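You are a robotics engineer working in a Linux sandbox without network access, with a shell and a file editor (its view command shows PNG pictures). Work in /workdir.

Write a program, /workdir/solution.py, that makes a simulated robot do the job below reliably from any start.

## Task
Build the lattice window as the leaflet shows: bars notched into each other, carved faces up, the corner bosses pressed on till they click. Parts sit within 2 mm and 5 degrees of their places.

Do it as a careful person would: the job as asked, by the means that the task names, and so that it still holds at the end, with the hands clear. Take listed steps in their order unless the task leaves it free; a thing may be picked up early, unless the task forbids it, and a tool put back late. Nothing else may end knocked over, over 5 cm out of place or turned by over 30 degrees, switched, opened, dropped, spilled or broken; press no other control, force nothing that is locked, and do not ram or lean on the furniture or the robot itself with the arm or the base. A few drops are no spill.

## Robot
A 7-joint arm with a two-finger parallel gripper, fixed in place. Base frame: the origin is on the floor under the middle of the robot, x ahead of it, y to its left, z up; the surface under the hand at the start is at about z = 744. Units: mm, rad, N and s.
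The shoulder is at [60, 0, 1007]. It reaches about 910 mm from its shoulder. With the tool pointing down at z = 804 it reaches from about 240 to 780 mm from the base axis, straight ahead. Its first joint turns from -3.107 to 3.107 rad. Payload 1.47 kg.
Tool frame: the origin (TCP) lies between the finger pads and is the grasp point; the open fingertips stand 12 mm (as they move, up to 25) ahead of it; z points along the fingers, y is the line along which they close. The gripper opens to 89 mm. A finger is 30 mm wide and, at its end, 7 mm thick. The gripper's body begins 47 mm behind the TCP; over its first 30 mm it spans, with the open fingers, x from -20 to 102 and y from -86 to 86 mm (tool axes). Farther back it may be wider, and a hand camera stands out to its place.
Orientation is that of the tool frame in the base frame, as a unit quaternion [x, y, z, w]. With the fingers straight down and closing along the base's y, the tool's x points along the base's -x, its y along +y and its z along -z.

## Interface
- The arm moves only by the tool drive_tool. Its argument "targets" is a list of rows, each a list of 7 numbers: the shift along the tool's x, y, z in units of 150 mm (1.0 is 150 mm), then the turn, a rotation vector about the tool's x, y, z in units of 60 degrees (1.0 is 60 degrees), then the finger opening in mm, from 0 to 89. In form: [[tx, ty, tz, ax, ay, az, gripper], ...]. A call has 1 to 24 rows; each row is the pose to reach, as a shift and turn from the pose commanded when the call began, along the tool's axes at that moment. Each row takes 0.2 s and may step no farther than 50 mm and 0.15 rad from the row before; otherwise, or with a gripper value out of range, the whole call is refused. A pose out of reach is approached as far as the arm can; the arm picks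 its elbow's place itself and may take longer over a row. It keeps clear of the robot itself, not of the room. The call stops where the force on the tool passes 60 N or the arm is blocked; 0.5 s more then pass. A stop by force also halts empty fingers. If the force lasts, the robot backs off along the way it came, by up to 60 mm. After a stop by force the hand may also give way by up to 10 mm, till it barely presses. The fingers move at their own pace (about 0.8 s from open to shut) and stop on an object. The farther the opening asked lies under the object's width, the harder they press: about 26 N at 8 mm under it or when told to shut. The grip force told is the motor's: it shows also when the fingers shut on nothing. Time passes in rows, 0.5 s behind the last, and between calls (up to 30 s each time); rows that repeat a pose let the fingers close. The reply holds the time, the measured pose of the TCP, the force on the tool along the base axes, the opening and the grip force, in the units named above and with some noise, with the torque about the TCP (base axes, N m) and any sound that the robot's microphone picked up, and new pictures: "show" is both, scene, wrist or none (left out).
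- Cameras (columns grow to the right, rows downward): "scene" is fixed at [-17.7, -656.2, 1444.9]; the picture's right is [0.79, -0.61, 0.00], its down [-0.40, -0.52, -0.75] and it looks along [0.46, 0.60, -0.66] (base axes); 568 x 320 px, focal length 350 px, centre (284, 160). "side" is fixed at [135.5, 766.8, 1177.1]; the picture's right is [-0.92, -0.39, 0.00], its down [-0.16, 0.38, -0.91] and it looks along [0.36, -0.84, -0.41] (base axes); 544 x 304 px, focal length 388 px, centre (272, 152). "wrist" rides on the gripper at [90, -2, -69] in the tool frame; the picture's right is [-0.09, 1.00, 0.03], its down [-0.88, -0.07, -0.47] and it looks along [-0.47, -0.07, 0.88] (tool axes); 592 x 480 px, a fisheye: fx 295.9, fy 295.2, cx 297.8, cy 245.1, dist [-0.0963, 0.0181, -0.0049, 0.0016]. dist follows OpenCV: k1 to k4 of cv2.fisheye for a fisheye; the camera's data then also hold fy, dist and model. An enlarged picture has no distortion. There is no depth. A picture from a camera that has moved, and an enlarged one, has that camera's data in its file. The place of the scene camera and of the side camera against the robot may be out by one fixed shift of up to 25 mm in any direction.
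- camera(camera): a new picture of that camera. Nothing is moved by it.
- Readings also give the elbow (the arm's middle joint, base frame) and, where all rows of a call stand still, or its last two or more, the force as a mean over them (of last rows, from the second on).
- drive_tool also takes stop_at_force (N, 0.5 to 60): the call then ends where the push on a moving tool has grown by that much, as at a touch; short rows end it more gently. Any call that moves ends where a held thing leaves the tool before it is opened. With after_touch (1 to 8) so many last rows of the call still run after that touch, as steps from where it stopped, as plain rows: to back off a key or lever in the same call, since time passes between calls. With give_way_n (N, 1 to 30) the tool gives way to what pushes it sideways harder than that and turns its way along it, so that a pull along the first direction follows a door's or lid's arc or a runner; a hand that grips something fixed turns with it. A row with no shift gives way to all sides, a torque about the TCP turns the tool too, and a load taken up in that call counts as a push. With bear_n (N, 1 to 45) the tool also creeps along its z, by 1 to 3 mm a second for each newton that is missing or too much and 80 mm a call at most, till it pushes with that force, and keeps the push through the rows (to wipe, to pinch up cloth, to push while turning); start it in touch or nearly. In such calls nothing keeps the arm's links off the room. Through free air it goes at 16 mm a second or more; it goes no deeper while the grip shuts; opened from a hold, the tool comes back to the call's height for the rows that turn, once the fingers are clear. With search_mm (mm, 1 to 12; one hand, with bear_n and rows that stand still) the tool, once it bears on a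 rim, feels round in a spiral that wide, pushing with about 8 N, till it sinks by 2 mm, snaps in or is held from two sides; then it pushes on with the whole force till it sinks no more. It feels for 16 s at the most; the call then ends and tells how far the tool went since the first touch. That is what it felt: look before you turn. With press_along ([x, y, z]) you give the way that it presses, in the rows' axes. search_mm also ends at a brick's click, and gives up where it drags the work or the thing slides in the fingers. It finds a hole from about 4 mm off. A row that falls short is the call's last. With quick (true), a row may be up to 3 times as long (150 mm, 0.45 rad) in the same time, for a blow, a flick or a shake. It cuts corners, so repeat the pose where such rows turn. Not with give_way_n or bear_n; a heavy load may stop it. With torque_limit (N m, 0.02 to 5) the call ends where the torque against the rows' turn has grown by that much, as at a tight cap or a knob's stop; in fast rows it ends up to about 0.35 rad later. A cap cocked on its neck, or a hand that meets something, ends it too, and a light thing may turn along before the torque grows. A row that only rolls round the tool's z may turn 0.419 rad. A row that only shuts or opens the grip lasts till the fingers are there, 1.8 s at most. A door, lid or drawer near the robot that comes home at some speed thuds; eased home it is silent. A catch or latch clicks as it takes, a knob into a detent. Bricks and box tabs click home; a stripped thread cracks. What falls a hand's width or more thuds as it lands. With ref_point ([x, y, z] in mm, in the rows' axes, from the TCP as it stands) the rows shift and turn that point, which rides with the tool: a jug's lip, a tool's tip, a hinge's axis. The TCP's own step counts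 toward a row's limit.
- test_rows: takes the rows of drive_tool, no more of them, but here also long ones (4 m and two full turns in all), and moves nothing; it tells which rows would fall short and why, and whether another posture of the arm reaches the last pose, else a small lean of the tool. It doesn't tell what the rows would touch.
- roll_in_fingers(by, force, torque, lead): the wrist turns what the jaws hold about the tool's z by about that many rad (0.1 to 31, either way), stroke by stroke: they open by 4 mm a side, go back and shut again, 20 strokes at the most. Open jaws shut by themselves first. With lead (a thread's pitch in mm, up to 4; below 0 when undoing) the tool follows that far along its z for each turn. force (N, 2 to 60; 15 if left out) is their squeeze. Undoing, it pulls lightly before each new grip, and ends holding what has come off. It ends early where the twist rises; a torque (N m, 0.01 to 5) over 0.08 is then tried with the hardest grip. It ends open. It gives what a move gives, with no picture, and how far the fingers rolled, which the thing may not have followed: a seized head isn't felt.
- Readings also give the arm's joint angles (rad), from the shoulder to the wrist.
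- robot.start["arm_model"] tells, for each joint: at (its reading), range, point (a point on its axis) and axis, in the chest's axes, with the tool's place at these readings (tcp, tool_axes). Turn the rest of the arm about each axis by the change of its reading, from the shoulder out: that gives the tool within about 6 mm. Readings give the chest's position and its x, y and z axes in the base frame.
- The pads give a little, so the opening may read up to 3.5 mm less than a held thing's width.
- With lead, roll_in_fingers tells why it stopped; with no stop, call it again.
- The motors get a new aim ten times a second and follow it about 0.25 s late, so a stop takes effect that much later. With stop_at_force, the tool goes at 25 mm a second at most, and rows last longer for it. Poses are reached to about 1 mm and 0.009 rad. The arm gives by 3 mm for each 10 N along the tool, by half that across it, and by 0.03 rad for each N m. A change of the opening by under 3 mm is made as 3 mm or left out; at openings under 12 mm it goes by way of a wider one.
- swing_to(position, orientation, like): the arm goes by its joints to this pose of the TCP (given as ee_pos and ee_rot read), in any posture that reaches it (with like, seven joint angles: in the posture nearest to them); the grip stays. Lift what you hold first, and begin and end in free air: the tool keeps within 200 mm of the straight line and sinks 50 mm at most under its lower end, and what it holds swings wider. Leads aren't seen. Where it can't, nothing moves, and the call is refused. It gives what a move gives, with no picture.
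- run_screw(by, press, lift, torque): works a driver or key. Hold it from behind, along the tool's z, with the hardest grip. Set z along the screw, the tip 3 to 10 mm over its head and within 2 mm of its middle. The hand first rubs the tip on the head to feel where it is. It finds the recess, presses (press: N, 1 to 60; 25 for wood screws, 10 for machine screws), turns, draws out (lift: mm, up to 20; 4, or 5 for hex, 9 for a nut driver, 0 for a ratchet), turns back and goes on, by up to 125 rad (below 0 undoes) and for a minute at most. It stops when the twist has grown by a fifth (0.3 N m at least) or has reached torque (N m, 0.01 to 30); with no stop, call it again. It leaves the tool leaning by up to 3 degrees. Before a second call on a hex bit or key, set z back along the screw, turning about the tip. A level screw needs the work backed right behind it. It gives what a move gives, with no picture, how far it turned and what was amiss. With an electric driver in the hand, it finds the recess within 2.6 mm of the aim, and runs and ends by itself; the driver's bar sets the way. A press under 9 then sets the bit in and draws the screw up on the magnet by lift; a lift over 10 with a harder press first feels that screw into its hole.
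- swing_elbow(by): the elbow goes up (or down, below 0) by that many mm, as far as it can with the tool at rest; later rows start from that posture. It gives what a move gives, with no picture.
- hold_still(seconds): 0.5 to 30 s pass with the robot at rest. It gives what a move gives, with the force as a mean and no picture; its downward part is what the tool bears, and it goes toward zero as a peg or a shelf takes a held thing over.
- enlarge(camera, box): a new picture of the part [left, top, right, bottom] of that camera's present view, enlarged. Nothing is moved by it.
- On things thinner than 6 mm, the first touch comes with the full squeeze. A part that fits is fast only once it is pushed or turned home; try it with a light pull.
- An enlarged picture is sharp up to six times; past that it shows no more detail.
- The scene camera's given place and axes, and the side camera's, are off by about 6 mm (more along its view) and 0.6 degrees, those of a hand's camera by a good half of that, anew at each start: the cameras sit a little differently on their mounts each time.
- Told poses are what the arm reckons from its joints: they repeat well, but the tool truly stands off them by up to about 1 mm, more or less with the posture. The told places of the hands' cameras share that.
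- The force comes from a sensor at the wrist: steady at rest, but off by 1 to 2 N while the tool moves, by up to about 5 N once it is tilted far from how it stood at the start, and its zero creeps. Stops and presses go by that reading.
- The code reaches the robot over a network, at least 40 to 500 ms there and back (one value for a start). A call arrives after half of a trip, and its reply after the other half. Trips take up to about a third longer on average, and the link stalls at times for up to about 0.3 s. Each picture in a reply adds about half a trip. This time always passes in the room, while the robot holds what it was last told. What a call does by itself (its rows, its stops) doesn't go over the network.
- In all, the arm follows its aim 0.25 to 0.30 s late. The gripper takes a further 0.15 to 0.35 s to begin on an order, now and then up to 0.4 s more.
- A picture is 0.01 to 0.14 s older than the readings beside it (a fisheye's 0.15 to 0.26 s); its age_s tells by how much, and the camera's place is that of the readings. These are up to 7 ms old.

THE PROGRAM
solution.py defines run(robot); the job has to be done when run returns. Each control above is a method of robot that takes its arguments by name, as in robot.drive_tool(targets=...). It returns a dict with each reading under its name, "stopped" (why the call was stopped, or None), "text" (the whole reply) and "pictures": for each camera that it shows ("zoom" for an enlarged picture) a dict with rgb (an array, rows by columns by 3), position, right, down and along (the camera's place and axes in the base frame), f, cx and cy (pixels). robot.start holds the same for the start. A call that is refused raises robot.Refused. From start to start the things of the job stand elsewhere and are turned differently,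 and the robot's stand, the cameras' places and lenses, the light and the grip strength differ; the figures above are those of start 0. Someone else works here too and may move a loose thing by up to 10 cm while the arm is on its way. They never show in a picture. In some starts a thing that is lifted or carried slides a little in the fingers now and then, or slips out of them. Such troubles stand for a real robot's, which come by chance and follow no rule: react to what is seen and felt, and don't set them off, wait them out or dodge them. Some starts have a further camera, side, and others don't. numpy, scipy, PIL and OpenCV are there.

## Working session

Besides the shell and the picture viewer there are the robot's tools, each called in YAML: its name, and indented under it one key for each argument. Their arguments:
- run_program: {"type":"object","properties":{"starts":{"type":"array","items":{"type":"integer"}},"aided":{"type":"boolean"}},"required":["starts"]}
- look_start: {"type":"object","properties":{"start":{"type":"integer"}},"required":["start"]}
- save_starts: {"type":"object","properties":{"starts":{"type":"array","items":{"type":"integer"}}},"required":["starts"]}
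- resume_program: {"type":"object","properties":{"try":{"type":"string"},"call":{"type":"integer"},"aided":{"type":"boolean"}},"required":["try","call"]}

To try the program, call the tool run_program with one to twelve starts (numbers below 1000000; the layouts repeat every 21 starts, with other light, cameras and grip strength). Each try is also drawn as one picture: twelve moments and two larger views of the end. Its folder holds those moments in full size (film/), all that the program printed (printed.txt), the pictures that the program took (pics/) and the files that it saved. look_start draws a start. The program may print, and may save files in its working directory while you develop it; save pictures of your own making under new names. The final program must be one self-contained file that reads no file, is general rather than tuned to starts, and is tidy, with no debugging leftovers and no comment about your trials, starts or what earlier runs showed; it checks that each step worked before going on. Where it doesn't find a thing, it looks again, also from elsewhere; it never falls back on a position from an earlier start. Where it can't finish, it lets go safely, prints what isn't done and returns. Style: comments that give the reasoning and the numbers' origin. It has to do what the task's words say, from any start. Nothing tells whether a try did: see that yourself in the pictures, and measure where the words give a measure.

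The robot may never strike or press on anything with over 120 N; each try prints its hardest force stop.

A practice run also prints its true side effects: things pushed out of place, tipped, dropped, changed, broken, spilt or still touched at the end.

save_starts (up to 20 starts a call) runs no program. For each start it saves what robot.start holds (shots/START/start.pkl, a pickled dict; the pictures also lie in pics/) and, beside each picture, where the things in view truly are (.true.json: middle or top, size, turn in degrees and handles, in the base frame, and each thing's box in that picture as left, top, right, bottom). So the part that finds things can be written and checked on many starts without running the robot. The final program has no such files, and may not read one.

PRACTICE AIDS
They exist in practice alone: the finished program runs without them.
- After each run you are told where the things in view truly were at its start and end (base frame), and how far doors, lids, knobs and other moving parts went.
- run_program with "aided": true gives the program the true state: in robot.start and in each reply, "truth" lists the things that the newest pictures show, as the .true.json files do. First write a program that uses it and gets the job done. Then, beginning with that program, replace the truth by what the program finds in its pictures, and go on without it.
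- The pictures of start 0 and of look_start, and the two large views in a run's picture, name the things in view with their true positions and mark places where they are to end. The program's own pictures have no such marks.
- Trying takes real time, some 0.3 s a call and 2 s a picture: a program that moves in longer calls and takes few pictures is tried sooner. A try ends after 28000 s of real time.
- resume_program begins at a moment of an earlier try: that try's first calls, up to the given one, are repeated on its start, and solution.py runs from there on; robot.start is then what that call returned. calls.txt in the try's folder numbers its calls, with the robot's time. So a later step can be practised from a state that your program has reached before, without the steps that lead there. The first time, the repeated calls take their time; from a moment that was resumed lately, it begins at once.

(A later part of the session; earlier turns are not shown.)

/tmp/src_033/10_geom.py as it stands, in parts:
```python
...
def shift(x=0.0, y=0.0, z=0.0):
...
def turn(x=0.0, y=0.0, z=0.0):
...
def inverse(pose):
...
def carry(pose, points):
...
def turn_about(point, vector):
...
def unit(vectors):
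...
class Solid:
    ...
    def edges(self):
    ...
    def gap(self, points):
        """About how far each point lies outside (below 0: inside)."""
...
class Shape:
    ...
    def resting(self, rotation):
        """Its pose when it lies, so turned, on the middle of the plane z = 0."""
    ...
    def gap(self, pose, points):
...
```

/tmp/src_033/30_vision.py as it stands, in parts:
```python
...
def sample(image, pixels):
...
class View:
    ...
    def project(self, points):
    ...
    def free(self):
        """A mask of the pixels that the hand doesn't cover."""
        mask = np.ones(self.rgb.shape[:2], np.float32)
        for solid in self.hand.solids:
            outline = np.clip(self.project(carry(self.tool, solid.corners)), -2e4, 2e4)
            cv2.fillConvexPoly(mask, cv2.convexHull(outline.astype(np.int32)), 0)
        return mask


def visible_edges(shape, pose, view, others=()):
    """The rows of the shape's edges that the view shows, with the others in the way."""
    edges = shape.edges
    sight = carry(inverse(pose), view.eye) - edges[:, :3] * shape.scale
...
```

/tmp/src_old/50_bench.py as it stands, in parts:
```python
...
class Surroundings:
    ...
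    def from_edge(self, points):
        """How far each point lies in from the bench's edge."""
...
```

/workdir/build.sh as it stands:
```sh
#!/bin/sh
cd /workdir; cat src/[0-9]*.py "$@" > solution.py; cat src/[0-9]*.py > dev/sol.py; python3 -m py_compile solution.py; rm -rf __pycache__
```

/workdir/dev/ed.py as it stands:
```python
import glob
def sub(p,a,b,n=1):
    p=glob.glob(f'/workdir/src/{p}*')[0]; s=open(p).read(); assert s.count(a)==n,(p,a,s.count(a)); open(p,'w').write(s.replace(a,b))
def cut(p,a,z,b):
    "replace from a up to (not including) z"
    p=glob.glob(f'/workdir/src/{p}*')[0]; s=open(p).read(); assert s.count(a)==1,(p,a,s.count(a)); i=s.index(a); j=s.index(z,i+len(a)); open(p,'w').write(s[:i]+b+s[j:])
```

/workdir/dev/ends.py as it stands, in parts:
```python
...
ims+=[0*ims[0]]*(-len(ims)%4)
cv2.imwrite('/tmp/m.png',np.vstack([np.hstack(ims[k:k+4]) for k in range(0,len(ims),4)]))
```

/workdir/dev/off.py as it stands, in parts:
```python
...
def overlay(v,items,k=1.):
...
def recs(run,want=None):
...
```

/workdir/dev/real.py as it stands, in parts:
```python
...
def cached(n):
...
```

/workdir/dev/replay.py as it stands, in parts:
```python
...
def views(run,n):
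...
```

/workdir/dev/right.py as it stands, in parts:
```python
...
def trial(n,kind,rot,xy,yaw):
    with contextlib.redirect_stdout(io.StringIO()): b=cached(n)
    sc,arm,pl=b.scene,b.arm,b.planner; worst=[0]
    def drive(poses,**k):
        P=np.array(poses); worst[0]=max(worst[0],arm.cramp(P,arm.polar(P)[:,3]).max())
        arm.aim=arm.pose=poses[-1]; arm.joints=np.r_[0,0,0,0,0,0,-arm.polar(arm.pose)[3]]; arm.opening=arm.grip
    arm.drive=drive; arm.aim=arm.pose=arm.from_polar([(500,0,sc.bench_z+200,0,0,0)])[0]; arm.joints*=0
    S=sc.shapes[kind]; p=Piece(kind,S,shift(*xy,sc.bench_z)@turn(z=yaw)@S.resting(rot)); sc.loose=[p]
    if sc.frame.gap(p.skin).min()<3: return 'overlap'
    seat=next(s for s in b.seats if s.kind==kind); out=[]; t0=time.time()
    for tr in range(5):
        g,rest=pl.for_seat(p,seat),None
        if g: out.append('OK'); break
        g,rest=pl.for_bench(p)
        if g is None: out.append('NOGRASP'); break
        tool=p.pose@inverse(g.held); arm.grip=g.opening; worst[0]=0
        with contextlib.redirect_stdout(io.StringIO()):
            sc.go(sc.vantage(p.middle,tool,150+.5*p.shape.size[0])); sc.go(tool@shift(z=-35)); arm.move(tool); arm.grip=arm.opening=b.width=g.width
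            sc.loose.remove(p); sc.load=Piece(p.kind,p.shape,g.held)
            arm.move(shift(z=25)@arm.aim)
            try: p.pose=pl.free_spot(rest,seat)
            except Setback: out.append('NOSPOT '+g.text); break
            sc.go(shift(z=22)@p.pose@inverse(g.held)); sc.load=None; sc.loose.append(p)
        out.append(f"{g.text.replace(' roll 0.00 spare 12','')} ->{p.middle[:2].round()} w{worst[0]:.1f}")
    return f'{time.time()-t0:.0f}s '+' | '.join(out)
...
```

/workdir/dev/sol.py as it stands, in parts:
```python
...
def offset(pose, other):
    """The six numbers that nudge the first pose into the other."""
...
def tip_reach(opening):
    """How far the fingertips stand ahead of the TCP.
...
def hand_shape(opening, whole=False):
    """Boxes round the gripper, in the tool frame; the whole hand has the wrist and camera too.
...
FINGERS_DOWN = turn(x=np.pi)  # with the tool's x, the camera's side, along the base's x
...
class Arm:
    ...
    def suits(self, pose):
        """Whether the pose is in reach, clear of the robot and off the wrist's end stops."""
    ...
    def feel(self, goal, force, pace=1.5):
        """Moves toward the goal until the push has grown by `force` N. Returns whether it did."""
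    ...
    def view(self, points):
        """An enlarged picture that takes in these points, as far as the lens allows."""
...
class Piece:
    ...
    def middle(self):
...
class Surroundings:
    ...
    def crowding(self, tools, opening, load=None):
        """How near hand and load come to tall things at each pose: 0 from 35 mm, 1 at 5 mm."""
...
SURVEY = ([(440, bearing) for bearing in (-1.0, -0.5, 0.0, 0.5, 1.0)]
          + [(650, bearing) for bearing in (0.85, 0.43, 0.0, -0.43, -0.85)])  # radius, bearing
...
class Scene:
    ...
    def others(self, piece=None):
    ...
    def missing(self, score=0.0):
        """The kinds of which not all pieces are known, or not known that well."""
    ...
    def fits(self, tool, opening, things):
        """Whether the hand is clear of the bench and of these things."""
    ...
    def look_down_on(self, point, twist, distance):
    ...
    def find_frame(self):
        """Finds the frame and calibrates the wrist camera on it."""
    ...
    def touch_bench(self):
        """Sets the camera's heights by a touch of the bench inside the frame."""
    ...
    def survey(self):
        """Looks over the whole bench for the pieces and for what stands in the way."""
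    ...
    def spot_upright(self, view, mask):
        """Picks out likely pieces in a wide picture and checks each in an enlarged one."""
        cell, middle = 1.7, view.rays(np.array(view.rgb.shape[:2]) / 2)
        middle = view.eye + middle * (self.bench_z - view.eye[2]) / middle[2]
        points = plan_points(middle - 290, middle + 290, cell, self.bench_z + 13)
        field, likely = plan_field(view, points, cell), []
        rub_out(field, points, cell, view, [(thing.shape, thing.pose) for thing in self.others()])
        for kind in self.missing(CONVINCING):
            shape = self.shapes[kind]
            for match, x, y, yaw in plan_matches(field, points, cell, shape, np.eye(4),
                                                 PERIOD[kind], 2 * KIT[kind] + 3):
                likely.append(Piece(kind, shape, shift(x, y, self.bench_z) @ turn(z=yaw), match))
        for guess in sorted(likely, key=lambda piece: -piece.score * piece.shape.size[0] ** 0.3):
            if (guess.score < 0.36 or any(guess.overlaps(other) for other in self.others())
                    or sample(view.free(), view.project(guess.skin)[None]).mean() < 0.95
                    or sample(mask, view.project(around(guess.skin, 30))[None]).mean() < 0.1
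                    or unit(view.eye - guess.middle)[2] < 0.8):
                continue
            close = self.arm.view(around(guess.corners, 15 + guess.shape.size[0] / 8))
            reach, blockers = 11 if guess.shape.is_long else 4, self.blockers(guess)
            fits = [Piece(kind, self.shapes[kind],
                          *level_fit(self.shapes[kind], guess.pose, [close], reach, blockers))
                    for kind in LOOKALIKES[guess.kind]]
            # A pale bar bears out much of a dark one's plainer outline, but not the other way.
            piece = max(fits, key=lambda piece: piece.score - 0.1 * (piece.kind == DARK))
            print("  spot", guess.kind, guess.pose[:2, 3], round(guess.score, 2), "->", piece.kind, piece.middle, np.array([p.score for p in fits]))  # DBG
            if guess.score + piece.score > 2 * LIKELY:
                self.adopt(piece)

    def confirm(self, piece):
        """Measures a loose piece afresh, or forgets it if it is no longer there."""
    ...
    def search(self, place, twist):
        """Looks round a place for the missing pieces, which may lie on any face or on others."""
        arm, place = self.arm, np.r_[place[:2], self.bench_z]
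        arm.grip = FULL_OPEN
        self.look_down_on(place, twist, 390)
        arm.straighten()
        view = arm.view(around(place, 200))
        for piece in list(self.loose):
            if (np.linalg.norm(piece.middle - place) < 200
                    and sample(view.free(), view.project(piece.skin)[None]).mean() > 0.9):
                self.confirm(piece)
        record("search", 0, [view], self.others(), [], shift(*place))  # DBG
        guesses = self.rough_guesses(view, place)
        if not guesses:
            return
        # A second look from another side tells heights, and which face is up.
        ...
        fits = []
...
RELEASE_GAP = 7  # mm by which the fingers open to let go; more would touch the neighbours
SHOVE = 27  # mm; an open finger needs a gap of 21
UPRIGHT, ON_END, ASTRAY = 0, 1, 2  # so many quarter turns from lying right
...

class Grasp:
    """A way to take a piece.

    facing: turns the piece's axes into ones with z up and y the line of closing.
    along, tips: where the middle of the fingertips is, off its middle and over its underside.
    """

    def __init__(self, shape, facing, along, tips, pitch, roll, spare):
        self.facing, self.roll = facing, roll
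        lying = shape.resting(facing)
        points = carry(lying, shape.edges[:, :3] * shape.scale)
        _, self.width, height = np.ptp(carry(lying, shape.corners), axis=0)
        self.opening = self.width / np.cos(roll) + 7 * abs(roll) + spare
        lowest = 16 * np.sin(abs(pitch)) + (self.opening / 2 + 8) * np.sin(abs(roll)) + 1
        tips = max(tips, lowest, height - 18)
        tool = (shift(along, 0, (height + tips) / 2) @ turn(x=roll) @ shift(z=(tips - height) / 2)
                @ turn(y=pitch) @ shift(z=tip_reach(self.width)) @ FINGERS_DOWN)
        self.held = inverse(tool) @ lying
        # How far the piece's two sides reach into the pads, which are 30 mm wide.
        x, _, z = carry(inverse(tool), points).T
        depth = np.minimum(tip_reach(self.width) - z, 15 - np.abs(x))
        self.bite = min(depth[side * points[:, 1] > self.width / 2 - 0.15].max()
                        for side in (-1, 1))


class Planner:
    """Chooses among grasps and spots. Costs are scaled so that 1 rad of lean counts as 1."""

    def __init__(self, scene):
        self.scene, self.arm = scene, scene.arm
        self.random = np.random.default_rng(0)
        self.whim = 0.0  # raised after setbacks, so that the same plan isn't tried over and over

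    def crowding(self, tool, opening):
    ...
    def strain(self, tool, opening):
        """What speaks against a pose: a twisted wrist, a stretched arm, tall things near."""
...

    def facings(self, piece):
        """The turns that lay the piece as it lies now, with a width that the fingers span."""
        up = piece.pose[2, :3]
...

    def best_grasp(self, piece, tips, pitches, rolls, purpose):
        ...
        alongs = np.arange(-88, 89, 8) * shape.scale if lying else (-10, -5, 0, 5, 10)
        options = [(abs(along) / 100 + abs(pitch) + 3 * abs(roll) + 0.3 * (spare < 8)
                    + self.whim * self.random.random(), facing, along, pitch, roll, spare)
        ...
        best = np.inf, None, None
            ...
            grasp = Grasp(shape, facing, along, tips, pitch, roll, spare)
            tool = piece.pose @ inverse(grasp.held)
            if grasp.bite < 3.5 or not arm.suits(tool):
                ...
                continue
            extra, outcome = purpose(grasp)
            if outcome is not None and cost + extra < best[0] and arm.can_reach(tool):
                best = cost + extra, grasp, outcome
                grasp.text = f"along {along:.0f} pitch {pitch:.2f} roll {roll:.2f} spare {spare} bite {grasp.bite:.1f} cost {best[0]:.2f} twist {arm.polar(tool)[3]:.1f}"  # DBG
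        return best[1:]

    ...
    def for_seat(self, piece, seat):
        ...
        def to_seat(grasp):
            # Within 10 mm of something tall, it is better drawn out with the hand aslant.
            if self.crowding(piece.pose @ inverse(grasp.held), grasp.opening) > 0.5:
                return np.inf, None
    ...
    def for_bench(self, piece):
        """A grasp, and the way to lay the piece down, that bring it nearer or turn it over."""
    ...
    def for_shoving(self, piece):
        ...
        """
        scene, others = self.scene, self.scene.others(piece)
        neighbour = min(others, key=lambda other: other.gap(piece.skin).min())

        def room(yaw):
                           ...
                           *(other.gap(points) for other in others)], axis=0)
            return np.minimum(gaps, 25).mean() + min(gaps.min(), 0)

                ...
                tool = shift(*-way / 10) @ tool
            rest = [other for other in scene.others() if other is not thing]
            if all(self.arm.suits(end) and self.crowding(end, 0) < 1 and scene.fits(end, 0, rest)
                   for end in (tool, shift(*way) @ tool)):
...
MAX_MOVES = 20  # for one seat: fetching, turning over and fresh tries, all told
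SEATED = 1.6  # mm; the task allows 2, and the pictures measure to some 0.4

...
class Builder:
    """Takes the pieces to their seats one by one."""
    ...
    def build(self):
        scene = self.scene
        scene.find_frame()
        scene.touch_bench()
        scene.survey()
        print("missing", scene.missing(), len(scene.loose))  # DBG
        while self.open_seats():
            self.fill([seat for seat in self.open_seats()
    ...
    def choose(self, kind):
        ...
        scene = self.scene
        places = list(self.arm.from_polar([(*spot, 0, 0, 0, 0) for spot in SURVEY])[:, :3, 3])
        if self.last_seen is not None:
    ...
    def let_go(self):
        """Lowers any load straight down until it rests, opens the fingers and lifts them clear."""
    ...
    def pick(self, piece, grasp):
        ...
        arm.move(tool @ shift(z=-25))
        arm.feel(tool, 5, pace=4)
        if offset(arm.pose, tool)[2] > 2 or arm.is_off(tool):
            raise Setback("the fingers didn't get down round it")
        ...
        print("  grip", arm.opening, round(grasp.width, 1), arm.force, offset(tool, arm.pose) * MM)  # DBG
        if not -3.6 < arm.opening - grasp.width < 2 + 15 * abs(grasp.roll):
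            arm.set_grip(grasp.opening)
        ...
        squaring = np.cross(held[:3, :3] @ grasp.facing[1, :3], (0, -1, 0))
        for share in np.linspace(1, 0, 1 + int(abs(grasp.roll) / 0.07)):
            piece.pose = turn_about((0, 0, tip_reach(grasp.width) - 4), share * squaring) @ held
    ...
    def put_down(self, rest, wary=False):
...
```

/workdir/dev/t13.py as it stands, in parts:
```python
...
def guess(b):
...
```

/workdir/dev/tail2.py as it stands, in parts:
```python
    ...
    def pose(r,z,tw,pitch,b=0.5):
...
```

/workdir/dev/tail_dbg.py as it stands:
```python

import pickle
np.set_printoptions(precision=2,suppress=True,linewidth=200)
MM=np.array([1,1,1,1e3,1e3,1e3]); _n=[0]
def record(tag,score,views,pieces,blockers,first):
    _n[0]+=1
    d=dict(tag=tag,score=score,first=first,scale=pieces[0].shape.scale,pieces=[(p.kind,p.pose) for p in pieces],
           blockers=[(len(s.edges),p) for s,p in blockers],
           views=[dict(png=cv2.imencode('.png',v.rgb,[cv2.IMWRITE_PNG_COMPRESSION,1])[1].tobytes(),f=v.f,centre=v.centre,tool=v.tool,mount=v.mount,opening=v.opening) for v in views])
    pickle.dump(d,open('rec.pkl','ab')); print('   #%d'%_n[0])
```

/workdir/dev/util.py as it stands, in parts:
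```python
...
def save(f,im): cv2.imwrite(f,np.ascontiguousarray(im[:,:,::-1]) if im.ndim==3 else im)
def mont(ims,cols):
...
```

```bash
cd /workdir; cd dev; python3 - <<'E'
from ed import *
cut('65','class Grasp:','class Planner:','''class Grasp:
    """A way to take a piece.

    facing: turns the piece's axes into ones with z up and y the line of closing.
    along, tips: where the middle of the fingertips is, off its middle and over its underside.
    pitch, roll: how far the hand leans along and across the piece.
    skew: how far the fingers stand turned about the vertical; as they shut, they swing the
    piece round. So the hand can lean out to a far bar that lies crosswise, of which
    rolled fingers would catch only the top edge.
    """

    def __init__(self, shape, facing, along, tips, pitch, roll, skew, spare):
        self.facing, self.askew = facing, abs(roll) + abs(skew)
        lying = shape.resting(facing)
        points = carry(lying, shape.edges[:, :3] * shape.scale)
        _, self.width, height = np.ptp(carry(lying, shape.corners), axis=0)
        self.opening = self.width / np.cos(self.askew) + 7 * abs(roll) + spare
        lowest = 16 * np.sin(abs(pitch)) + (self.opening / 2 + 8) * np.sin(abs(roll)) + 1
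        tips = max(tips, lowest, height - 18)
        tool = (shift(along, 0, (height + tips) / 2) @ turn(x=roll) @ shift(z=(tips - height) / 2)
                @ turn(y=pitch) @ shift(z=tip_reach(self.width)) @ FINGERS_DOWN)
        # How far the piece's two sides reach into the pads, which are 30 mm wide.
        x, _, z = carry(inverse(tool), points).T
        depth = np.minimum(tip_reach(self.width) - z, 15 - np.abs(x))
        self.bite = min(depth[side * points[:, 1] > self.width / 2 - 0.15].max()
                        for side in (-1, 1))
        first, last = np.sort(points[depth >= min(self.bite, 0), 0])[[0, -1]]
        self.opening += (last - first) * abs(np.tan(skew))
        self.held = inverse(tool) @ lying  # the piece's pose on the tool, once swung round
        self.stance = inverse(lying) @ turn_about(((first + last) / 2, 0, 0), (0, 0, skew)) @ tool


''')
sub('65','''    def facings(self, piece):''','''    def leeway(self, piece, pose):
        """How far the piece's surface keeps from all else as it slides to this pose."""
        surroundings = self.scene.surroundings
        points = np.vstack(np.linspace(piece.skin, carry(pose, piece.shape.skin), 4)[1:])
        return np.min([surroundings.room(points), surroundings.from_edge(points),
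                       *(other.gap(points) for other in self.scene.others(piece))], axis=0)

    def facings(self, piece):''')
cut('65','        options = [(abs(along) / 100','            extra, outcome = purpose(grasp)','''        slants = [(roll, 0) for roll in rolls] + [(0, skew) for skew in SKEWS if lying]
        options = [(abs(along) / 100 + abs(pitch) + 3 * abs(roll) + 1.5 * abs(skew)
                    + 0.3 * (spare < 8) + self.whim * self.random.random(),
                    facing, along, pitch, roll, skew, spare)
                   for facing, along, pitch, (roll, skew), spare in itertools.product(
                       self.facings(piece), alongs, pitches, slants, (12, 5)) if pitch or not skew]
        options.sort(key=lambda one: one[0])
        best = np.inf, None, None
        for cost, facing, along, pitch, roll, skew, spare in options:
            if cost >= best[0]:
                break
            grasp = Grasp(shape, facing, along, tips, pitch, roll, skew, spare)
            tool = piece.pose @ grasp.stance
            if grasp.bite < 3.5 or not arm.suits(tool):
                continue
            # A shallow bite is worst with rolled fingers, which can ride up and tip the piece.
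            cost += max(8 - grasp.bite, 0) * (0.1 + abs(roll)) + self.strain(tool, grasp.opening)
            if cost >= best[0] or not scene.fits(tool, grasp.opening, scene.others()):
                continue
            if skew and self.leeway(piece, tool @ grasp.held).min() < 3:
                continue
''')
sub('65','roll {roll:.2f} spare','roll {roll:.2f} skew {skew:.2f} spare')
sub('65','if self.crowding(piece.pose @ inverse(grasp.held), grasp.opening) > 0.5:','if self.crowding(piece.pose @ grasp.stance, grasp.opening) > 0.5:')
sub('65','SHOVE = 27 ','SKEWS = [side * size for side in (-1, 1) for size in (0.15, 0.3, 0.45, 0.6, 0.75)]\nSHOVE = 27 ')
cut('65','        scene, others = self.scene, self.scene.others(piece)\n','            return np.minimum(gaps, 25)','''        scene = self.scene
        neighbour = min(scene.others(piece), key=lambda other: other.gap(piece.skin).min())

        def room(yaw):
            gaps = self.leeway(piece, shift(*SHOVE * turn(z=yaw)[:3, 0]) @ piece.pose)
''')
sub('65','''            rest = [other for other in scene.others() if other is not thing]
''','''            rest = scene.others(thing)
''')
sub('70','piece.pose @ inverse(grasp.held)','piece.pose @ grasp.stance',2)
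sub('70','2 + 15 * abs(grasp.roll)','2 + 15 * grasp.askew')
sub('70','''        for share in np.linspace(1, 0, 1 + int(abs(grasp.roll) / 0.07)):''','''        squaring = unit(squaring) * np.arcsin(np.linalg.norm(squaring))
        for share in np.linspace(1, 0, 1 + int(grasp.askew / 0.07)):''')
sub('60','''                    or sample(view.free(), view.project(guess.skin)[None]).mean() < 0.95
                    or sample(mask''','''                    or view.shown(guess.skin) < 0.7
                    or sample(mask''')
sub('60','''            reach, blockers = 11 if''','''            if close.shown(guess.skin) < 0.95:
                continue
            reach, blockers = 11 if''')
sub('60','''            if (np.linalg.norm(piece.middle - place) < 200
                    and sample(view.free(), view.project(piece.skin)[None]).mean() > 0.9):''','''            if np.linalg.norm(piece.middle - place) < 200 and view.shown(piece.skin) > 0.9:''')
sub('30','''            cv2.fillConvexPoly(mask, cv2.convexHull(outline.astype(np.int32)), 0)
        return mask
''','''            cv2.fillConvexPoly(mask, cv2.convexHull(outline.astype(np.int32)), 0)
        return mask

    def shown(self, points):
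        """The share of these points that is in the picture and not behind the hand."""
        return sample(self.free(), self.project(points)[None]).mean()
''')
sub('70','SEATED = 1.6 ','''SEARCH = ([(440, bearing) for bearing in np.linspace(-1, 1, 5)]  # each look reaches 200 mm round
          + [(740, bearing) for bearing in np.linspace(-0.85, 0.85, 6)])
SEATED = 1.6 ''')
sub('70','for spot in SURVEY])','for spot in SEARCH])')
E
cd ..; grep -n "def unit" -A4 src/10_geom.py; grep -n "def turn_about" -A4 src/10_geom.py; grep -n "skin" src/10_geom.py src/30_vision.py src/50_bench.py; grep -n "def held_fit" -B2 -A32 src/50_bench.py;  grep -n "def slide_fit" -A22 src/50_bench.py; ./build.sh dev/tail_dbg.py dev/tail1.py; sed -i 's/tool=p.pose@inverse(g.held)/tool=p.pose@g.stance/' dev/dry.py; grep -n "\.held\|\.roll" dev/right.py dev/tail_tip.py dev/tail_hem.py; cd dev; ls /tmp/real*.pkl; timeout 550 python3 dry.py 9 16 8 13 1 2 10
```

```text
60:def unit(vectors):
61-    return vectors / (np.linalg.norm(vectors, axis=-1, keepdims=True) + 1e-12)
62-
63-
64-def nudged(pose, step):
44:def turn_about(point, vector):
45-    return shift(*point) @ turn(*vector) @ shift(*-np.asarray(point))
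46-
47-
48-def rotvec(pose):
src/10_geom.py:161:    def skin(self):
src/50_bench.py:35:    def skin(self):
src/50_bench.py:36:        return carry(self.pose, self.shape.skin)
src/50_bench.py:52:        core = (self.shape.skin - (0, 0, self.shape.size[2] / 2)) * (0.9, 0.3, 0.3)
117-
118-
119:def held_fit(shape, held, view):
120-    """Fits a shape between the pads, where it can only slide in their plane and swing."""
121-    def searched(slides, freedom):
122-        steps = [offset(held, shift(*slide[:3]) @ turn_about((0, 0, 18), slide[3:]) @ held)
123-                 for slide in slides]
124-        return best_fit(shape, view.tool @ held, [view], np.array(steps), 1.2, freedom)
125-
126-    def own(*freedom):
127-        return (np.reshape(freedom, (2, 3)) @ (np.abs(held[:3, :3]) > 0.3)).ravel()
128-
129-    if not shape.is_long:
130-        # One camera can't tell a small piece's distance or swing: any slide shows along x.
131-        pose, score = searched(steps_grid((12, 0.6), None, None, None, None, None),
132-                               own(1.5, 0.1, 0.005, 0.001, 0.001, 0.003))
133-        # So close up, a harmless millimetre spoils the match, so it is judged with some play.
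134-        _, lenient = fit(shape, pose, [view], own(1.5, 0.5, 1, 0.03, 0.05, 0.03), 1.5)
135-        return pose, max(score, lenient)
136-    result = fit(shape, view.tool @ held, [view], own(2, 0.05, 2, 0.001, 0.05, 0.001), 1.5)
137-    if result[1] < 0.8:
138-        slid = searched(steps_grid((12, 1.2), None, (8, 1), None, (0.3, 0.015), None),
139-                        own(2, 0.3, 2, 0.02, 0.05, 0.02))
140-        if slid[1] > result[1] + 0.1:
141-            return slid
142-    return result
143-
144-
145-def match_frame(shape, view, bench_z):
146-    """How well the frame best matches a wide picture, and the poses that it may then have.
147-
148-    So coarsely seen, it is little more than a square, which fits four ways round.
149-    """
150-    cell = 3.0
151-    points = plan_points(view.eye[:2] - 330, view.eye[:2] + 330, cell, bench_z + FRAME_TOP)
72:def slide_fit(shape, result, views, freedom, others):
73-    """Notches and carving repeat, so a long piece is also tried farther along its own line."""
74-    steps = steps_grid((120, 0.5), None, None, None, None, None)  # someone may move it by 100
75-    for _ in range(5):
76-        starts = best_nudges(shape, result[0], views[0], steps, 1, others, 6)
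77-        slid = best_of(fit(shape, start, views, freedom, 1.5, others) for start in starts)
78-        if slid[1] <= result[1] + 0.01:
79-            break
80-        result = slid
81-    return result
82-
83-
84-def level_fit(shape, pose, views, reach, others=(), freedom=LEVEL):
85-    """Fits a shape whose height and tilt are known, within `reach` mm of the pose."""
86-    slack = reach / 5
87-    radius = np.ptp(carry(pose, shape.corners), axis=0)[:2].max() / 2
88-    spin = None if shape.solids[0].kind == ROUNDED else (0.6 * reach / radius, slack / radius)
89-    steps = steps_grid((reach, slack), (reach, slack), None, None, None, spin)
90-    steps = (steps.reshape(-1, 2, 3) @ pose[:3, :3]).reshape(-1, 6)
91-    freedom = (np.reshape(freedom, (2, 3)) @ np.abs(pose[:3, :3])).ravel()
92-    if shape.is_long and abs(pose[2, 0]) < 0.05:
93-        steps = steps_grid((40, 1.2), (reach, 1), None, None, None, (0.03, 0.01))
94-        steps = (steps.reshape(-1, 2, 3) @ (turn(z=-yaw_of(pose)) @ pose)[:3, :3]).reshape(-1, 6)
dev/right.py:19:        tool=p.pose@inverse(g.held); arm.grip=g.opening; worst[0]=0
dev/right.py:22:            sc.loose.remove(p); sc.load=Piece(p.kind,p.shape,g.held)
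dev/right.py:26:            sc.go(shift(z=22)@p.pose@inverse(g.held)); sc.load=None; sc.loose.append(p)
/tmp/real0.pkl
/tmp/real1.pkl
/tmp/real10.pkl
/tmp/real11.pkl
/tmp/real12.pkl
/tmp/real13.pkl
/tmp/real14.pkl
/tmp/real16.pkl
/tmp/real2.pkl
/tmp/real3.pkl
/tmp/real4.pkl
/tmp/real5.pkl
/tmp/real6.pkl
/tmp/real7.pkl
/tmp/real8.pkl
/tmp/real9.pkl
9 976 30s dark bar [808. 368.] along 0 pitch -0.90 skew 0.75 bite 8.4 -> [700. 160.] [0.0 0.0 0.0] | dark bar [700. 460.] along 0 pitch -0.50 roll -0.06 skew 0.00 bite 8.9 -> [660. 240.] [0.0 0.0 0.0] | boss [ 745. -297.] along 10 pitch -0.20 skew 0.00 bite 5.9 -> [ 660. -260.] [0.0 0.0 0.0] | boss [ 822. -226.] along 10 pitch -0.90 skew 0.00 bite 4.0 -> [ 700. -160.] [0.1 1.0 0.5]
16 972 19s dark bar [746. 407.] along 0 pitch -0.50 skew -0.45 bite 10.2 -> [420. 440.] [0.0 0.0 0.0] | crest [ 716. -419.] along 0 pitch -0.40 skew 0.00 bite 9.3 -> [ 620. -340.] [0.0 0.0 0.0] | boss [695.  37.] along 10 pitch -0.40 skew 0.00 bite 5.2 -> [660. -60.] [0.0 0.6 1.9]
8 900 15s crest [ 775. -249.] along 0 pitch -0.30 skew 0.00 bite 10.5 -> [ 680. -200.] [0.0 0.0 0.0] | cross moulding [773. 423.] along 0 pitch -0.60 skew -0.45 bite 7.2 -> [620. 340.] [0.0 0.1 0.1]
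13 1037 24s crest [ 672. -424.] along 0 pitch -0.20 skew 0.00 bite 9.6 -> [ 580. -400.] [0.0 0.0 0.0] | cross moulding [896. 216.] along -77 pitch -0.50 skew 0.00 spare 5 bite 8.3 -> [680. 220.] [0.1 0.7 3.5] | boss [ 729. -453.] along 10 pitch -0.50 skew 0.00 bite 5.3 -> [ 620. -340.] [0.0 0.0 0.0] | boss [ 672. -490.] along 0 pitch -0.30 skew 0.00 bite 3.6 -> [ 580. -400.] [0.0 0.0 0.0]
1 967 19s dark bar [807. 155.] along 0 pitch -0.40 roll -0.06 skew 0.00 bite 9.2 -> [520. 160.] [0.2 0.0 0.0] | boss [ 703. -421.] along 10 pitch -0.90 skew 0.00 bite 4.1 -> [ 580. -380.] [0.0 0.6 0.3]
2 955 11s dark bar [744. 339.] along 0 pitch -0.30 skew 0.00 bite 12.6 -> [520. 280.] [0.3 0.1 0.1]
10 992 21s dark bar [808. 120.] along -93 pitch -0.30 roll -0.06 skew 0.00 bite 8.6 -> [640. 200.] [0.1 0.6 0.3] | boss [ 680. -139.] [0.0 0.2 0.6] | boss [ 693. -508.] along 10 pitch -0.50 skew 0.00 bite 5.1 -> [ 580. -400.] [0.0 0.0 0.0]
```

```bash
cd /workdir; cat > dev/tail_far.py <<'E'

def run(robot):
    b=Builder(robot); sc=b.scene
    sc.find_frame(); sc.touch_bench(); sc.survey(); print('missing',sc.missing(),len(sc.loose))
    for p in sorted(sc.loose,key=lambda p:-np.linalg.norm((p.middle-b.arm.shoulder)[:2]))[:4]:
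        if not p.shape.is_long: continue
        g,rest=b.planner.for_bench(p)
        if g is None: print('NOGRASP',p.kind,p.middle); continue
        if g.askew==0: continue
        print('PICK',p.kind,p.middle,g.text)
        try:
            b.pick(p,g); b.put_down(rest); q=sc.loose[-1]; sc.look_down_on(q.middle,0.5,260); print('AFTER',sc.confirm(q))
        except Setback as e:
            print('SETBACK',e); b.let_go()
    print(' '*2600+'.')
E
./build.sh dev/tail_dbg.py dev/tail_far.py; sed -i 's/tool=p.pose@inverse(g.held)/tool=p.pose@g.stance/' dev/right.py; cd dev; python3 - <<'E'
from real import *
import io,contextlib
b=cached(9); sc=b.scene
p=min(sc.loose,key=lambda p:np.linalg.norm(p.middle[:2]-(808,368))); base=p.pose.copy()
for name,R in (('side',turn(x=np.pi/2)),('side2',turn(x=-np.pi/2)),('upside',turn(x=np.pi))):
    p.pose=base@p.shape.resting(R); t=time.time(); g,rest=b.planner.for_bench(p); print(name,g and g.text,round(time.time()-t))
E
```

```text
side along 0 pitch -0.88 roll 0.00 skew 0.75 spare 12 bite 4.7 cost 3.37 twist -0.7 6
side2 along 0 pitch -0.88 roll 0.00 skew 0.75 spare 12 bite 4.7 cost 3.37 twist -0.7 5
upside along -23 pitch -0.88 roll 0.00 skew 0.75 spare 12 bite 9.2 cost 2.31 twist -0.7 4
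```

run_program:
  starts: [72,30,8,71,16]

```text
start 72: the program ran to its end; ended at 319 s after 185 calls; force stops 0; side effects: none; picture: runs/035_start72/film.png
truly, at the start (base frame, mm): dark lattice bar middle [560.0, -251.0, 742.0], turned -89.0 degrees; pale lattice bar middle [468.0, 327.0, 742.0], turned -94.0 degrees; dark lattice bar middle [700.0, 460.0, 742.0], turned 89.0 degrees; pale lattice bar middle [531.0, 266.0, 742.0], turned -91.0 degrees; dark lattice bar middle [808.0, 368.0, 742.0], turned -55.0 degrees; pale lattice bar middle [445.0, -256.0, 742.0], turned -88.0 degrees; dark lattice bar middle [655.0, 343.0, 742.0], turned -82.0 degrees; pale lattice bar middle [491.0, 265.0, 742.0], turned 86.0 degrees; side moulding middle [381.0, -303.0, 740.0], turned -84.0 degrees; cross moulding middle [597.0, 374.0, 740.0], turned -76.0 degrees; side moulding middle [507.0, -226.0, 740.0], turned -89.0 degrees; cross moulding middle [404.0, 283.0, 740.0], turned -82.0 degrees; peacock crest middle [634.0, -244.0, 741.0], turned 146.0 degrees; corner boss middle [600.0, -335.0, 741.0], turned 108.0 degrees; corner boss middle [822.0, -226.0, 741.0], turned 175.0 degrees; corner boss middle [690.0, -23.0, 741.0], turned -78.0 degrees
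truly, at the end (base frame, mm): dark lattice bar middle [560.0, -251.0, 742.0], turned -89.0 degrees; pale lattice bar middle [468.0, 327.0, 742.0], turned -94.0 degrees; dark lattice bar middle [701.0, 139.0, 742.0], turned 90.0 degrees; pale lattice bar middle [531.0, 266.0, 742.0], turned -91.0 degrees; dark lattice bar middle [767.0, 321.0, 742.0], turned -48.0 degrees; pale lattice bar middle [445.0, -256.0, 742.0], turned -88.0 degrees; dark lattice bar middle [655.0, 343.0, 742.0], turned -82.0 degrees; pale lattice bar middle [491.0, 265.0, 742.0], turned 86.0 degrees; side moulding middle [381.0, -303.0, 740.0], turned -84.0 degrees; cross moulding middle [597.0, 374.0, 740.0], turned -76.0 degrees; side moulding middle [507.0, -226.0, 740.0], turned -89.0 degrees; cross moulding middle [404.0, 283.0, 740.0], turned -82.0 degrees; peacock crest middle [634.0, -244.0, 741.0], turned 146.0 degrees; corner boss middle [600.0, -335.0, 741.0], turned 108.0 degrees; corner boss middle [822.0, -226.0, 741.0], turned 175.0 degrees; corner boss middle [690.0, -23.0, 741.0], turned -78.0 degrees
                                                                                                                                                                                                                                                                                                                                                                                                                                                                                                                                                                                                                                                                                                                                                                                                                                                                                                                                                                                                                                                                                                                                                                                                                                                                                                                                    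                                                                                                                                                                                                                                                                                                                                                                                                                                                                                                                                                                                                                                                                                                                                                                                                                                                                                                                                                                                                                                                                                                                                                                                                                                                              .

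start 30: the program ran to its end; ended at 378 s after 196 calls; force stops 0; side effects: none; picture: runs/035_start30/film.png
truly, at the start (base frame, mm): dark lattice bar middle [560.0, -251.0, 742.0], turned -89.0 degrees; pale lattice bar middle [468.0, 327.0, 742.0], turned -94.0 degrees; dark lattice bar middle [700.0, 460.0, 742.0], turned 89.0 degrees; pale lattice bar middle [531.0, 266.0, 742.0], turned -91.0 degrees; dark lattice bar middle [808.0, 368.0, 742.0], turned -55.0 degrees; pale lattice bar middle [445.0, -256.0, 742.0], turned -88.0 degrees; dark lattice bar middle [655.0, 343.0, 742.0], turned -82.0 degrees; pale lattice bar middle [491.0, 265.0, 742.0], turned 86.0 degrees; side moulding middle [381.0, -303.0, 740.0], turned -84.0 degrees; cross moulding middle [597.0, 374.0, 740.0], turned -76.0 degrees; side moulding middle [507.0, -226.0, 740.0], turned -89.0 degrees; cross moulding middle [404.0, 283.0, 740.0], turned -82.0 degrees; peacock crest middle [634.0, -244.0, 741.0], turned 146.0 degrees; corner boss middle [600.0, -335.0, 741.0], turned 108.0 degrees; corner boss middle [822.0, -226.0, 741.0], turned 175.0 degrees; corner boss middle [690.0, -23.0, 741.0], turned -78.0 degrees
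truly, at the end (base frame, mm): dark lattice bar middle [560.0, -251.0, 742.0], turned -89.0 degrees; pale lattice bar middle [468.0, 327.0, 742.0], turned -94.0 degrees; dark lattice bar middle [700.0, 460.0, 742.0], turned 89.0 degrees; pale lattice bar middle [531.0, 266.0, 742.0], turned -91.0 degrees; dark lattice bar middle [700.0, 140.0, 742.0], turned 90.0 degrees; pale lattice bar middle [445.0, -256.0, 742.0], turned -88.0 degrees; dark lattice bar middle [655.0, 343.0, 742.0], turned -82.0 degrees; pale lattice bar middle [491.0, 265.0, 742.0], turned 86.0 degrees; side moulding middle [381.0, -303.0, 740.0], turned -84.0 degrees; cross moulding middle [597.0, 374.0, 740.0], turned -76.0 degrees; side moulding middle [507.0, -226.0, 740.0], turned -89.0 degrees; cross moulding middle [404.0, 283.0, 740.0], turned -82.0 degrees; peacock crest middle [634.0, -244.0, 741.0], turned 146.0 degrees; corner boss middle [600.0, -335.0, 741.0], turned 108.0 degrees; corner boss middle [822.0, -226.0, 741.0], turned 175.0 degrees; corner boss middle [690.0, -23.0, 741.0], turned -78.0 degrees
                                                                                                                                                                                                                                                                                                                                                                                                                                                                                                                                                                                                                                                                                                                                                                                                                                                                                                                                                                                                                                                                                                                                                                                                                                                                                                                                     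                                                                                                                                                                                                                                                                                                                                                                                                                                                                                                                                                                                                                                                                                                                                                                                                                                                                                                                                                                                                                                                                                                                                                                                                                                                             .

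start 8: the program ran to its end; ended at 370 s after 200 calls; force stops 0; side effects: none; picture: runs/035_start8/film.png
truly, at the start (base frame, mm): dark lattice bar middle [365.0, 403.0, 755.0], turned 92.0 degrees; pale lattice bar middle [569.0, -191.0, 755.0], turned -78.0 degrees; dark lattice bar middle [721.0, 282.0, 755.0], turned -95.0 degrees; pale lattice bar middle [516.0, -205.0, 755.0], turned -72.0 degrees; dark lattice bar middle [629.0, -168.0, 755.0], turned 100.0 degrees; pale lattice bar middle [611.0, 373.0, 755.0], turned -86.0 degrees; dark lattice bar middle [643.0, 378.0, 755.0], turned -89.0 degrees; pale lattice bar middle [426.0, 349.0, 755.0], turned 100.0 degrees; side moulding middle [531.0, 421.0, 753.0], turned -83.0 degrees; cross moulding middle [440.0, -206.0, 753.0], turned 99.0 degrees; side moulding middle [485.0, 374.0, 753.0], turned 92.0 degrees; cross moulding middle [773.0, 423.0, 753.0], turned -94.0 degrees; peacock crest middle [775.0, -249.0, 754.0], turned -72.0 degrees; corner boss middle [717.0, 147.0, 755.0], turned -6.0 degrees; corner boss middle [682.0, -305.0, 755.0], turned -70.0 degrees; corner boss middle [768.0, 27.0, 755.0], turned 99.0 degrees
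truly, at the end (base frame, mm): dark lattice bar middle [365.0, 403.0, 755.0], turned 92.0 degrees; pale lattice bar middle [569.0, -191.0, 755.0], turned -78.0 degrees; dark lattice bar middle [721.0, 282.0, 755.0], turned -95.0 degrees; pale lattice bar middle [516.0, -205.0, 755.0], turned -72.0 degrees; dark lattice bar middle [629.0, -168.0, 755.0], turned 100.0 degrees; pale lattice bar middle [611.0, 373.0, 755.0], turned -86.0 degrees; dark lattice bar middle [643.0, 378.0, 755.0], turned -89.0 degrees; pale lattice bar middle [426.0, 349.0, 755.0], turned 100.0 degrees; side moulding middle [531.0, 421.0, 753.0], turned -83.0 degrees; cross moulding middle [440.0, -206.0, 753.0], turned 99.0 degrees; side moulding middle [485.0, 374.0, 753.0], turned 92.0 degrees; cross moulding middle [681.0, -159.0, 753.0], turned 113.0 degrees; peacock crest middle [775.0, -249.0, 754.0], turned -72.0 degrees; corner boss middle [717.0, 147.0, 755.0], turned -6.0 degrees; corner boss middle [682.0, -305.0, 755.0], turned -70.0 degrees; corner boss middle [768.0, 27.0, 755.0], turned 99.0 degrees
                                                                                                                                                                                                                                                                                                                                                                                                                                                                                                                                                                                                                                                                                                                                                                                                                                                                                                                                                                                                                                                                                                                                                                                                                                                                                                                                        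                                                                                                                                                                                                                                                                                                                                                                                                                                                                                                                                                                                                                                                                                                                                                                                                                                                                                                                                                                                                                                                                                                                                                                                                                                                          .

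start 71: the program ran to its end; ended at 307 s after 205 calls; force stops 0; side effects: none; picture: runs/035_start71/film.png
truly, at the start (base frame, mm): dark lattice bar middle [365.0, 403.0, 755.0], turned 92.0 degrees; pale lattice bar middle [569.0, -191.0, 755.0], turned -78.0 degrees; dark lattice bar middle [721.0, 282.0, 755.0], turned -95.0 degrees; pale lattice bar middle [516.0, -205.0, 755.0], turned -72.0 degrees; dark lattice bar middle [629.0, -168.0, 755.0], turned 100.0 degrees; pale lattice bar middle [611.0, 373.0, 755.0], turned -86.0 degrees; dark lattice bar middle [643.0, 378.0, 755.0], turned -89.0 degrees; pale lattice bar middle [426.0, 349.0, 755.0], turned 100.0 degrees; side moulding middle [531.0, 421.0, 753.0], turned -83.0 degrees; cross moulding middle [440.0, -206.0, 753.0], turned 99.0 degrees; side moulding middle [485.0, 374.0, 753.0], turned 92.0 degrees; cross moulding middle [773.0, 423.0, 753.0], turned -94.0 degrees; peacock crest middle [775.0, -249.0, 754.0], turned -72.0 degrees; corner boss middle [717.0, 147.0, 755.0], turned -6.0 degrees; corner boss middle [682.0, -305.0, 755.0], turned -70.0 degrees; corner boss middle [768.0, 27.0, 755.0], turned 99.0 degrees
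truly, at the end (base frame, mm): dark lattice bar middle [365.0, 403.0, 755.0], turned 92.0 degrees; pale lattice bar middle [569.0, -191.0, 755.0], turned -78.0 degrees; dark lattice bar middle [721.0, 282.0, 755.0], turned -95.0 degrees; pale lattice bar middle [516.0, -205.0, 755.0], turned -72.0 degrees; dark lattice bar middle [629.0, -168.0, 755.0], turned 100.0 degrees; pale lattice bar middle [612.0, 373.0, 755.0], turned -85.0 degrees; dark lattice bar middle [643.0, 378.0, 755.0], turned -89.0 degrees; pale lattice bar middle [426.0, 349.0, 755.0], turned 100.0 degrees; side moulding middle [531.0, 421.0, 753.0], turned -83.0 degrees; cross moulding middle [440.0, -206.0, 753.0], turned 99.0 degrees; side moulding middle [485.0, 374.0, 753.0], turned 92.0 degrees; cross moulding middle [580.0, 320.0, 753.0], turned -90.0 degrees; peacock crest middle [775.0, -249.0, 754.0], turned -72.0 degrees; corner boss middle [717.0, 147.0, 755.0], turned -6.0 degrees; corner boss middle [682.0, -305.0, 755.0], turned -70.0 degrees; corner boss middle [768.0, 27.0, 755.0], turned 99.0 degrees
                                                                                                                                                                                                                                                                                                                                                                                                                                                                                                                                                                                                                                                                                                                                                                                                                                                                                                                                                                                                                                                                                                                                                                                                                                                                                                                                         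                                                                                                                                                                                                                                                                                                                                                                                                                                                                                                                                                                                                                                                                                                                                                                                                                                                                                                                                                                                                                                                                                                                                                                                                                                                         .

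start 16: the program ran to its end; ended at 300 s after 176 calls; force stops 0; side effects: none; picture: runs/035_start16/film.png
truly, at the start (base frame, mm): dark lattice bar middle [333.0, 314.0, 741.0], turned 110.0 degrees; pale lattice bar middle [392.0, 283.0, 741.0], turned -88.0 degrees; dark lattice bar middle [438.0, 268.0, 741.0], turned -84.0 degrees; pale lattice bar middle [477.0, 311.0, 741.0], turned -76.0 degrees; dark lattice bar middle [514.0, 380.0, 741.0], turned 97.0 degrees; pale lattice bar middle [606.0, -244.0, 741.0], turned 112.0 degrees; dark lattice bar middle [746.0, 407.0, 741.0], turned -84.0 degrees; pale lattice bar middle [666.0, 365.0, 741.0], turned 109.0 degrees; side moulding middle [393.0, -245.0, 739.0], turned 105.0 degrees; cross moulding middle [456.0, -271.0, 739.0], turned -81.0 degrees; side moulding middle [574.0, 311.0, 739.0], turned -82.0 degrees; cross moulding middle [537.0, -323.0, 739.0], turned -100.0 degrees; peacock crest middle [716.0, -419.0, 740.0], turned -85.0 degrees; corner boss middle [510.0, 193.0, 740.0], turned -124.0 degrees; corner boss middle [667.0, -120.0, 740.0], turned 71.0 degrees; corner boss middle [678.0, -297.0, 740.0], turned -154.0 degrees
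truly, at the end (base frame, mm): dark lattice bar middle [333.0, 314.0, 741.0], turned 110.0 degrees; pale lattice bar middle [392.0, 283.0, 741.0], turned -88.0 degrees; dark lattice bar middle [438.0, 268.0, 741.0], turned -84.0 degrees; pale lattice bar middle [477.0, 311.0, 741.0], turned -76.0 degrees; dark lattice bar middle [514.0, 380.0, 741.0], turned 97.0 degrees; pale lattice bar middle [606.0, -244.0, 741.0], turned 112.0 degrees; dark lattice bar middle [641.0, 261.0, 741.0], turned -90.0 degrees; pale lattice bar middle [666.0, 365.0, 741.0], turned 109.0 degrees; side moulding middle [393.0, -245.0, 739.0], turned 105.0 degrees; cross moulding middle [456.0, -271.0, 739.0], turned -81.0 degrees; side moulding middle [574.0, 311.0, 739.0], turned -82.0 degrees; cross moulding middle [537.0, -323.0, 739.0], turned -100.0 degrees; peacock crest middle [716.0, -419.0, 740.0], turned -85.0 degrees; corner boss middle [510.0, 193.0, 740.0], turned -124.0 degrees; corner boss middle [667.0, -120.0, 740.0], turned 71.0 degrees; corner boss middle [678.0, -297.0, 740.0], turned -154.0 degrees
                                                                                                                                                                                                                                                                                                                                                                                                                                                                                                                                                                                                                                                                                                                                                                                                                                                                                                                                                                                                                                                                                                                                                                                                                                                                                                                                 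                                                                                                                                                                                                                                                                                                                                                                                                                                                                                                                                                                                                                                                                                                                                                                                                                                                                                                                                                                                                                                                                                                                                                                                                                                                                 .
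```

```bash
cd /workdir; for d in runs/035_*; do echo $d; sed -n '/^missing/,$p' $d/printed.txt | grep -v "#\|crowd\|^ *\.$\|elbow" | sed 's/  */ /g' | cut -c1-130; done
```

```text
runs/035_start16
missing [] 17
PICK dark bar [746.74 408.27 740.96] along 0 pitch -0.70 roll 0.00 skew -0.30 spare 12 bite 9.8 cost 1.21 twist 0.9
 confirm dark bar [746.74 408.27 740.96] [-0.91 1.5 -0. -0.91] 0.93
 confirm dark bar [745.36 407.2 740.95] [ 0.1 0.07 -0. 0.91] 0.82
 grip 9.9 10.1 [ 0.6 -2.1 2.2] [ 0.39 0.58 -0.5 -1.59 1.98 0.27]
 load [-0.17 0.07 0.44 -1.41 -3.76 2.78] 0.79
 load [ 0.32 0.12 -1.35 -2.58 -14.28 3.58] 0.81
 put [640. 260. 732.9] [-0.46 0.79 1.04 -1.72 7.13 -3.91] [-0.08 0.8 0.38 1.68 0.68 0.69 -1.93]
 confirm dark bar [640.84 260.47 740.96] [ 0.33 0.2 0. -4.58] 0.81
AFTER True
runs/035_start30
missing [] 17
PICK dark bar [808.08 368.15 742.26] along 0 pitch -0.90 roll 0.00 skew 0.75 spare 12 bite 8.4 cost 2.06 twist -0.7
 confirm dark bar [808.08 368.15 742.26] [-0.33 -0.09 -0. 0.09] 0.87
 confirm dark bar [808.33 367.92 742.26] [ 0.22 0.33 0. -0.45] 0.87
 grip 9.6 9.6 [-0.4 0.1 3. ] [ 2.72 -1.19 -1.86 4.24 4.21 3.23]
 load [ 1.7 -0.5 0.15 20.82 0.03 13.18] 0.9
 load [-0.21 0.01 -0.62 -0.58 4.75 -5.98] 0.87
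 put [700. 140. 734.6] [ 0.15 1.01 0.79 1.06 5.89 -0.86] [-0.12 1. 0.06 1.29 0.95 1.19 -2.17]
 confirm dark bar [700.98 140.85 742.26] [ 0.75 -0.65 0. -1.47] 0.83
AFTER True
runs/035_start71
missing [] 17
PICK cross moulding [772.68 423.83 753.32] along -25 pitch -0.70 roll 0.00 skew -0.30 spare 12 bite 7.0 cost 1.86 twist 0.7
 confirm cross moulding [772.68 423.83 753.32] [-0.14 -0.56 0.01 0.37] 0.9
 confirm cross moulding [773.22 423.65 753.33] [-0.6 0.28 0.03 -0.52] 0.93
 grip 24.9 24.9 [1. 0.1 1. ] [ 0.74 0.73 -0.83 -2.23 6.77 5.35]
 load [-0.74 -0.1 0.98 1.68 1.56 -6.85] 0.94
 load [ 0.06 0.04 -0.14 -1.15 -3.03 2.66] 0.93
 put [580. 320. 747.1] [ 0.24 -0.2 -0.48 3.12 0.56 1.01] [-0.08 0.66 0.46 1.91 0.81 0.58 -1.99]
 confirm cross moulding [579.68 319.89 753.32] [-0.05 0.02 0. 0.98] 0.96
AFTER True
runs/035_start72
missing [] 17
PICK dark bar [806.95 367.75 741.65] along 0 pitch -0.90 roll 0.00 skew 0.75 spare 12 bite 8.4 cost 2.06 twist -0.7
 confirm dark bar [806.95 367.75 741.65] [-0.21 -0.45 0. 0.65] 0.91
 confirm dark bar [807.44 367.83 741.65] [-22.99 3.2 0.03 19.66] 0.07
SETBACK it is no longer where it lay
PICK dark bar [699.26 460.19 741.65] along 0 pitch -0.50 roll -0.06 skew 0.00 spare 12 bite 8.9 cost 0.74 twist 1.0
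 confirm dark bar [699.26 460.19 741.65] [-0.27 -0.36 -0. -2.32] 0.88
 confirm dark bar [699.61 459.91 741.65] [ 0.21 -0.07 0. -0.63] 0.8
 grip 9.6 9.6 [-0.3 0.2 1.8] [ 0.24 0.07 -0.42 -2.78 1.86 3.8 ]
 load [ 0.48 0. 0.41 -0.33 -8.79 3.84] 0.9
 load [ 0.13 0.01 0.18 -0.48 4.02 -1.61] 0.92
 put [700. 140. 734.] [-0.08 0.39 -0.49 1.71 0.27 3.85] [-0.23 0.91 0.4 1.42 0.24 0.85 -1.71]
 confirm dark bar [700.34 139.7 741.65] [-0.45 0.02 0. -1.29] 0.8
AFTER True
runs/035_start8
missing [] 17
PICK cross moulding [771.14 424.03 753.29] along -25 pitch -0.70 roll 0.00 skew -0.30 spare 12 bite 7.0 cost 1.85 twist 0.7
 confirm cross moulding [771.14 424.03 753.29] [-1.28 -0.8 -0. 0.09] 0.95
 confirm cross moulding [771.86 422.71 753.29] [ 0.26 -0.05 -0.01 -0.25] 0.98
 grip 24.8 24.8 [0.2 0.6 1.6] [ 0.29 0.24 -0.48 0.15 0.37 2.36]
 load [ 1.44 -0.26 -0.13 5.11 -0.89 -9.16] 0.97
 load [ 0.05 0.01 -0.35 -0.29 -0.37 1.59] 0.98
 put [ 680. -160. 747.1] [ 0.18 -1.14 0.85 2.81 -0.22 -0. ] [ 0.26 0.68 -0.36 1.85 -0.91 0.53 1.94]
 confirm cross moulding [ 681.43 -160.13 753.3 ] [-1.6 -0.98 0. 5.89] 0.96
AFTER True
```

```bash
cd /workdir; cd dev; python3 - <<'E'
from ed import *
sub('70','''        arm.feel(tool, 5, pace=4)
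        if offset(arm.pose, tool)[2] > 2''','''        print("  above", arm.force, offset(tool, arm.pose) * MM, arm.opening, arm.joints)  # DBG
        arm.feel(tool, 5, pace=4)
        print("  down", arm.force, offset(tool, arm.pose) * MM, arm.reply["stopped"])  # DBG
        if offset(arm.pose, tool)[2] > 2''')
from off import *
import json
for run in ('035_start72','035_start30'):
    r=[x for x in recs(run,lambda d:d['tag']=='confirm')][:2]
    for x in r:
        v=x.views[0]; h=hand_shape(round(v.opening),True); P=carry(v.tool,h.corners); print(run,v.tool[:3,3],v.opening,'lowest',P[P[:,2].argmin()])
    if run[-2:]=='72': ims=[]
    ims+=[overlay(x.views[0],[(x.piece.shape,x.first)],.75) for x in r]
save('/tmp/m.png',mont(ims,4))
E
cd ..; ./build.sh dev/tail_dbg.py dev/tail_far.py
```

```text
035_start72 [660.17 394.03 819.23] 50.0 lowest [674.83 424.67 792.14]
035_start72 [765.43 385.33 783.88] 50.0 lowest [766.8  351.45 756.73]
035_start30 [668.6  400.52 804.36] 50.0 lowest [683.59 431.07 777.36]
035_start30 [766.4  385.3  785.46] 50.0 lowest [781.4  415.84 758.46]
```

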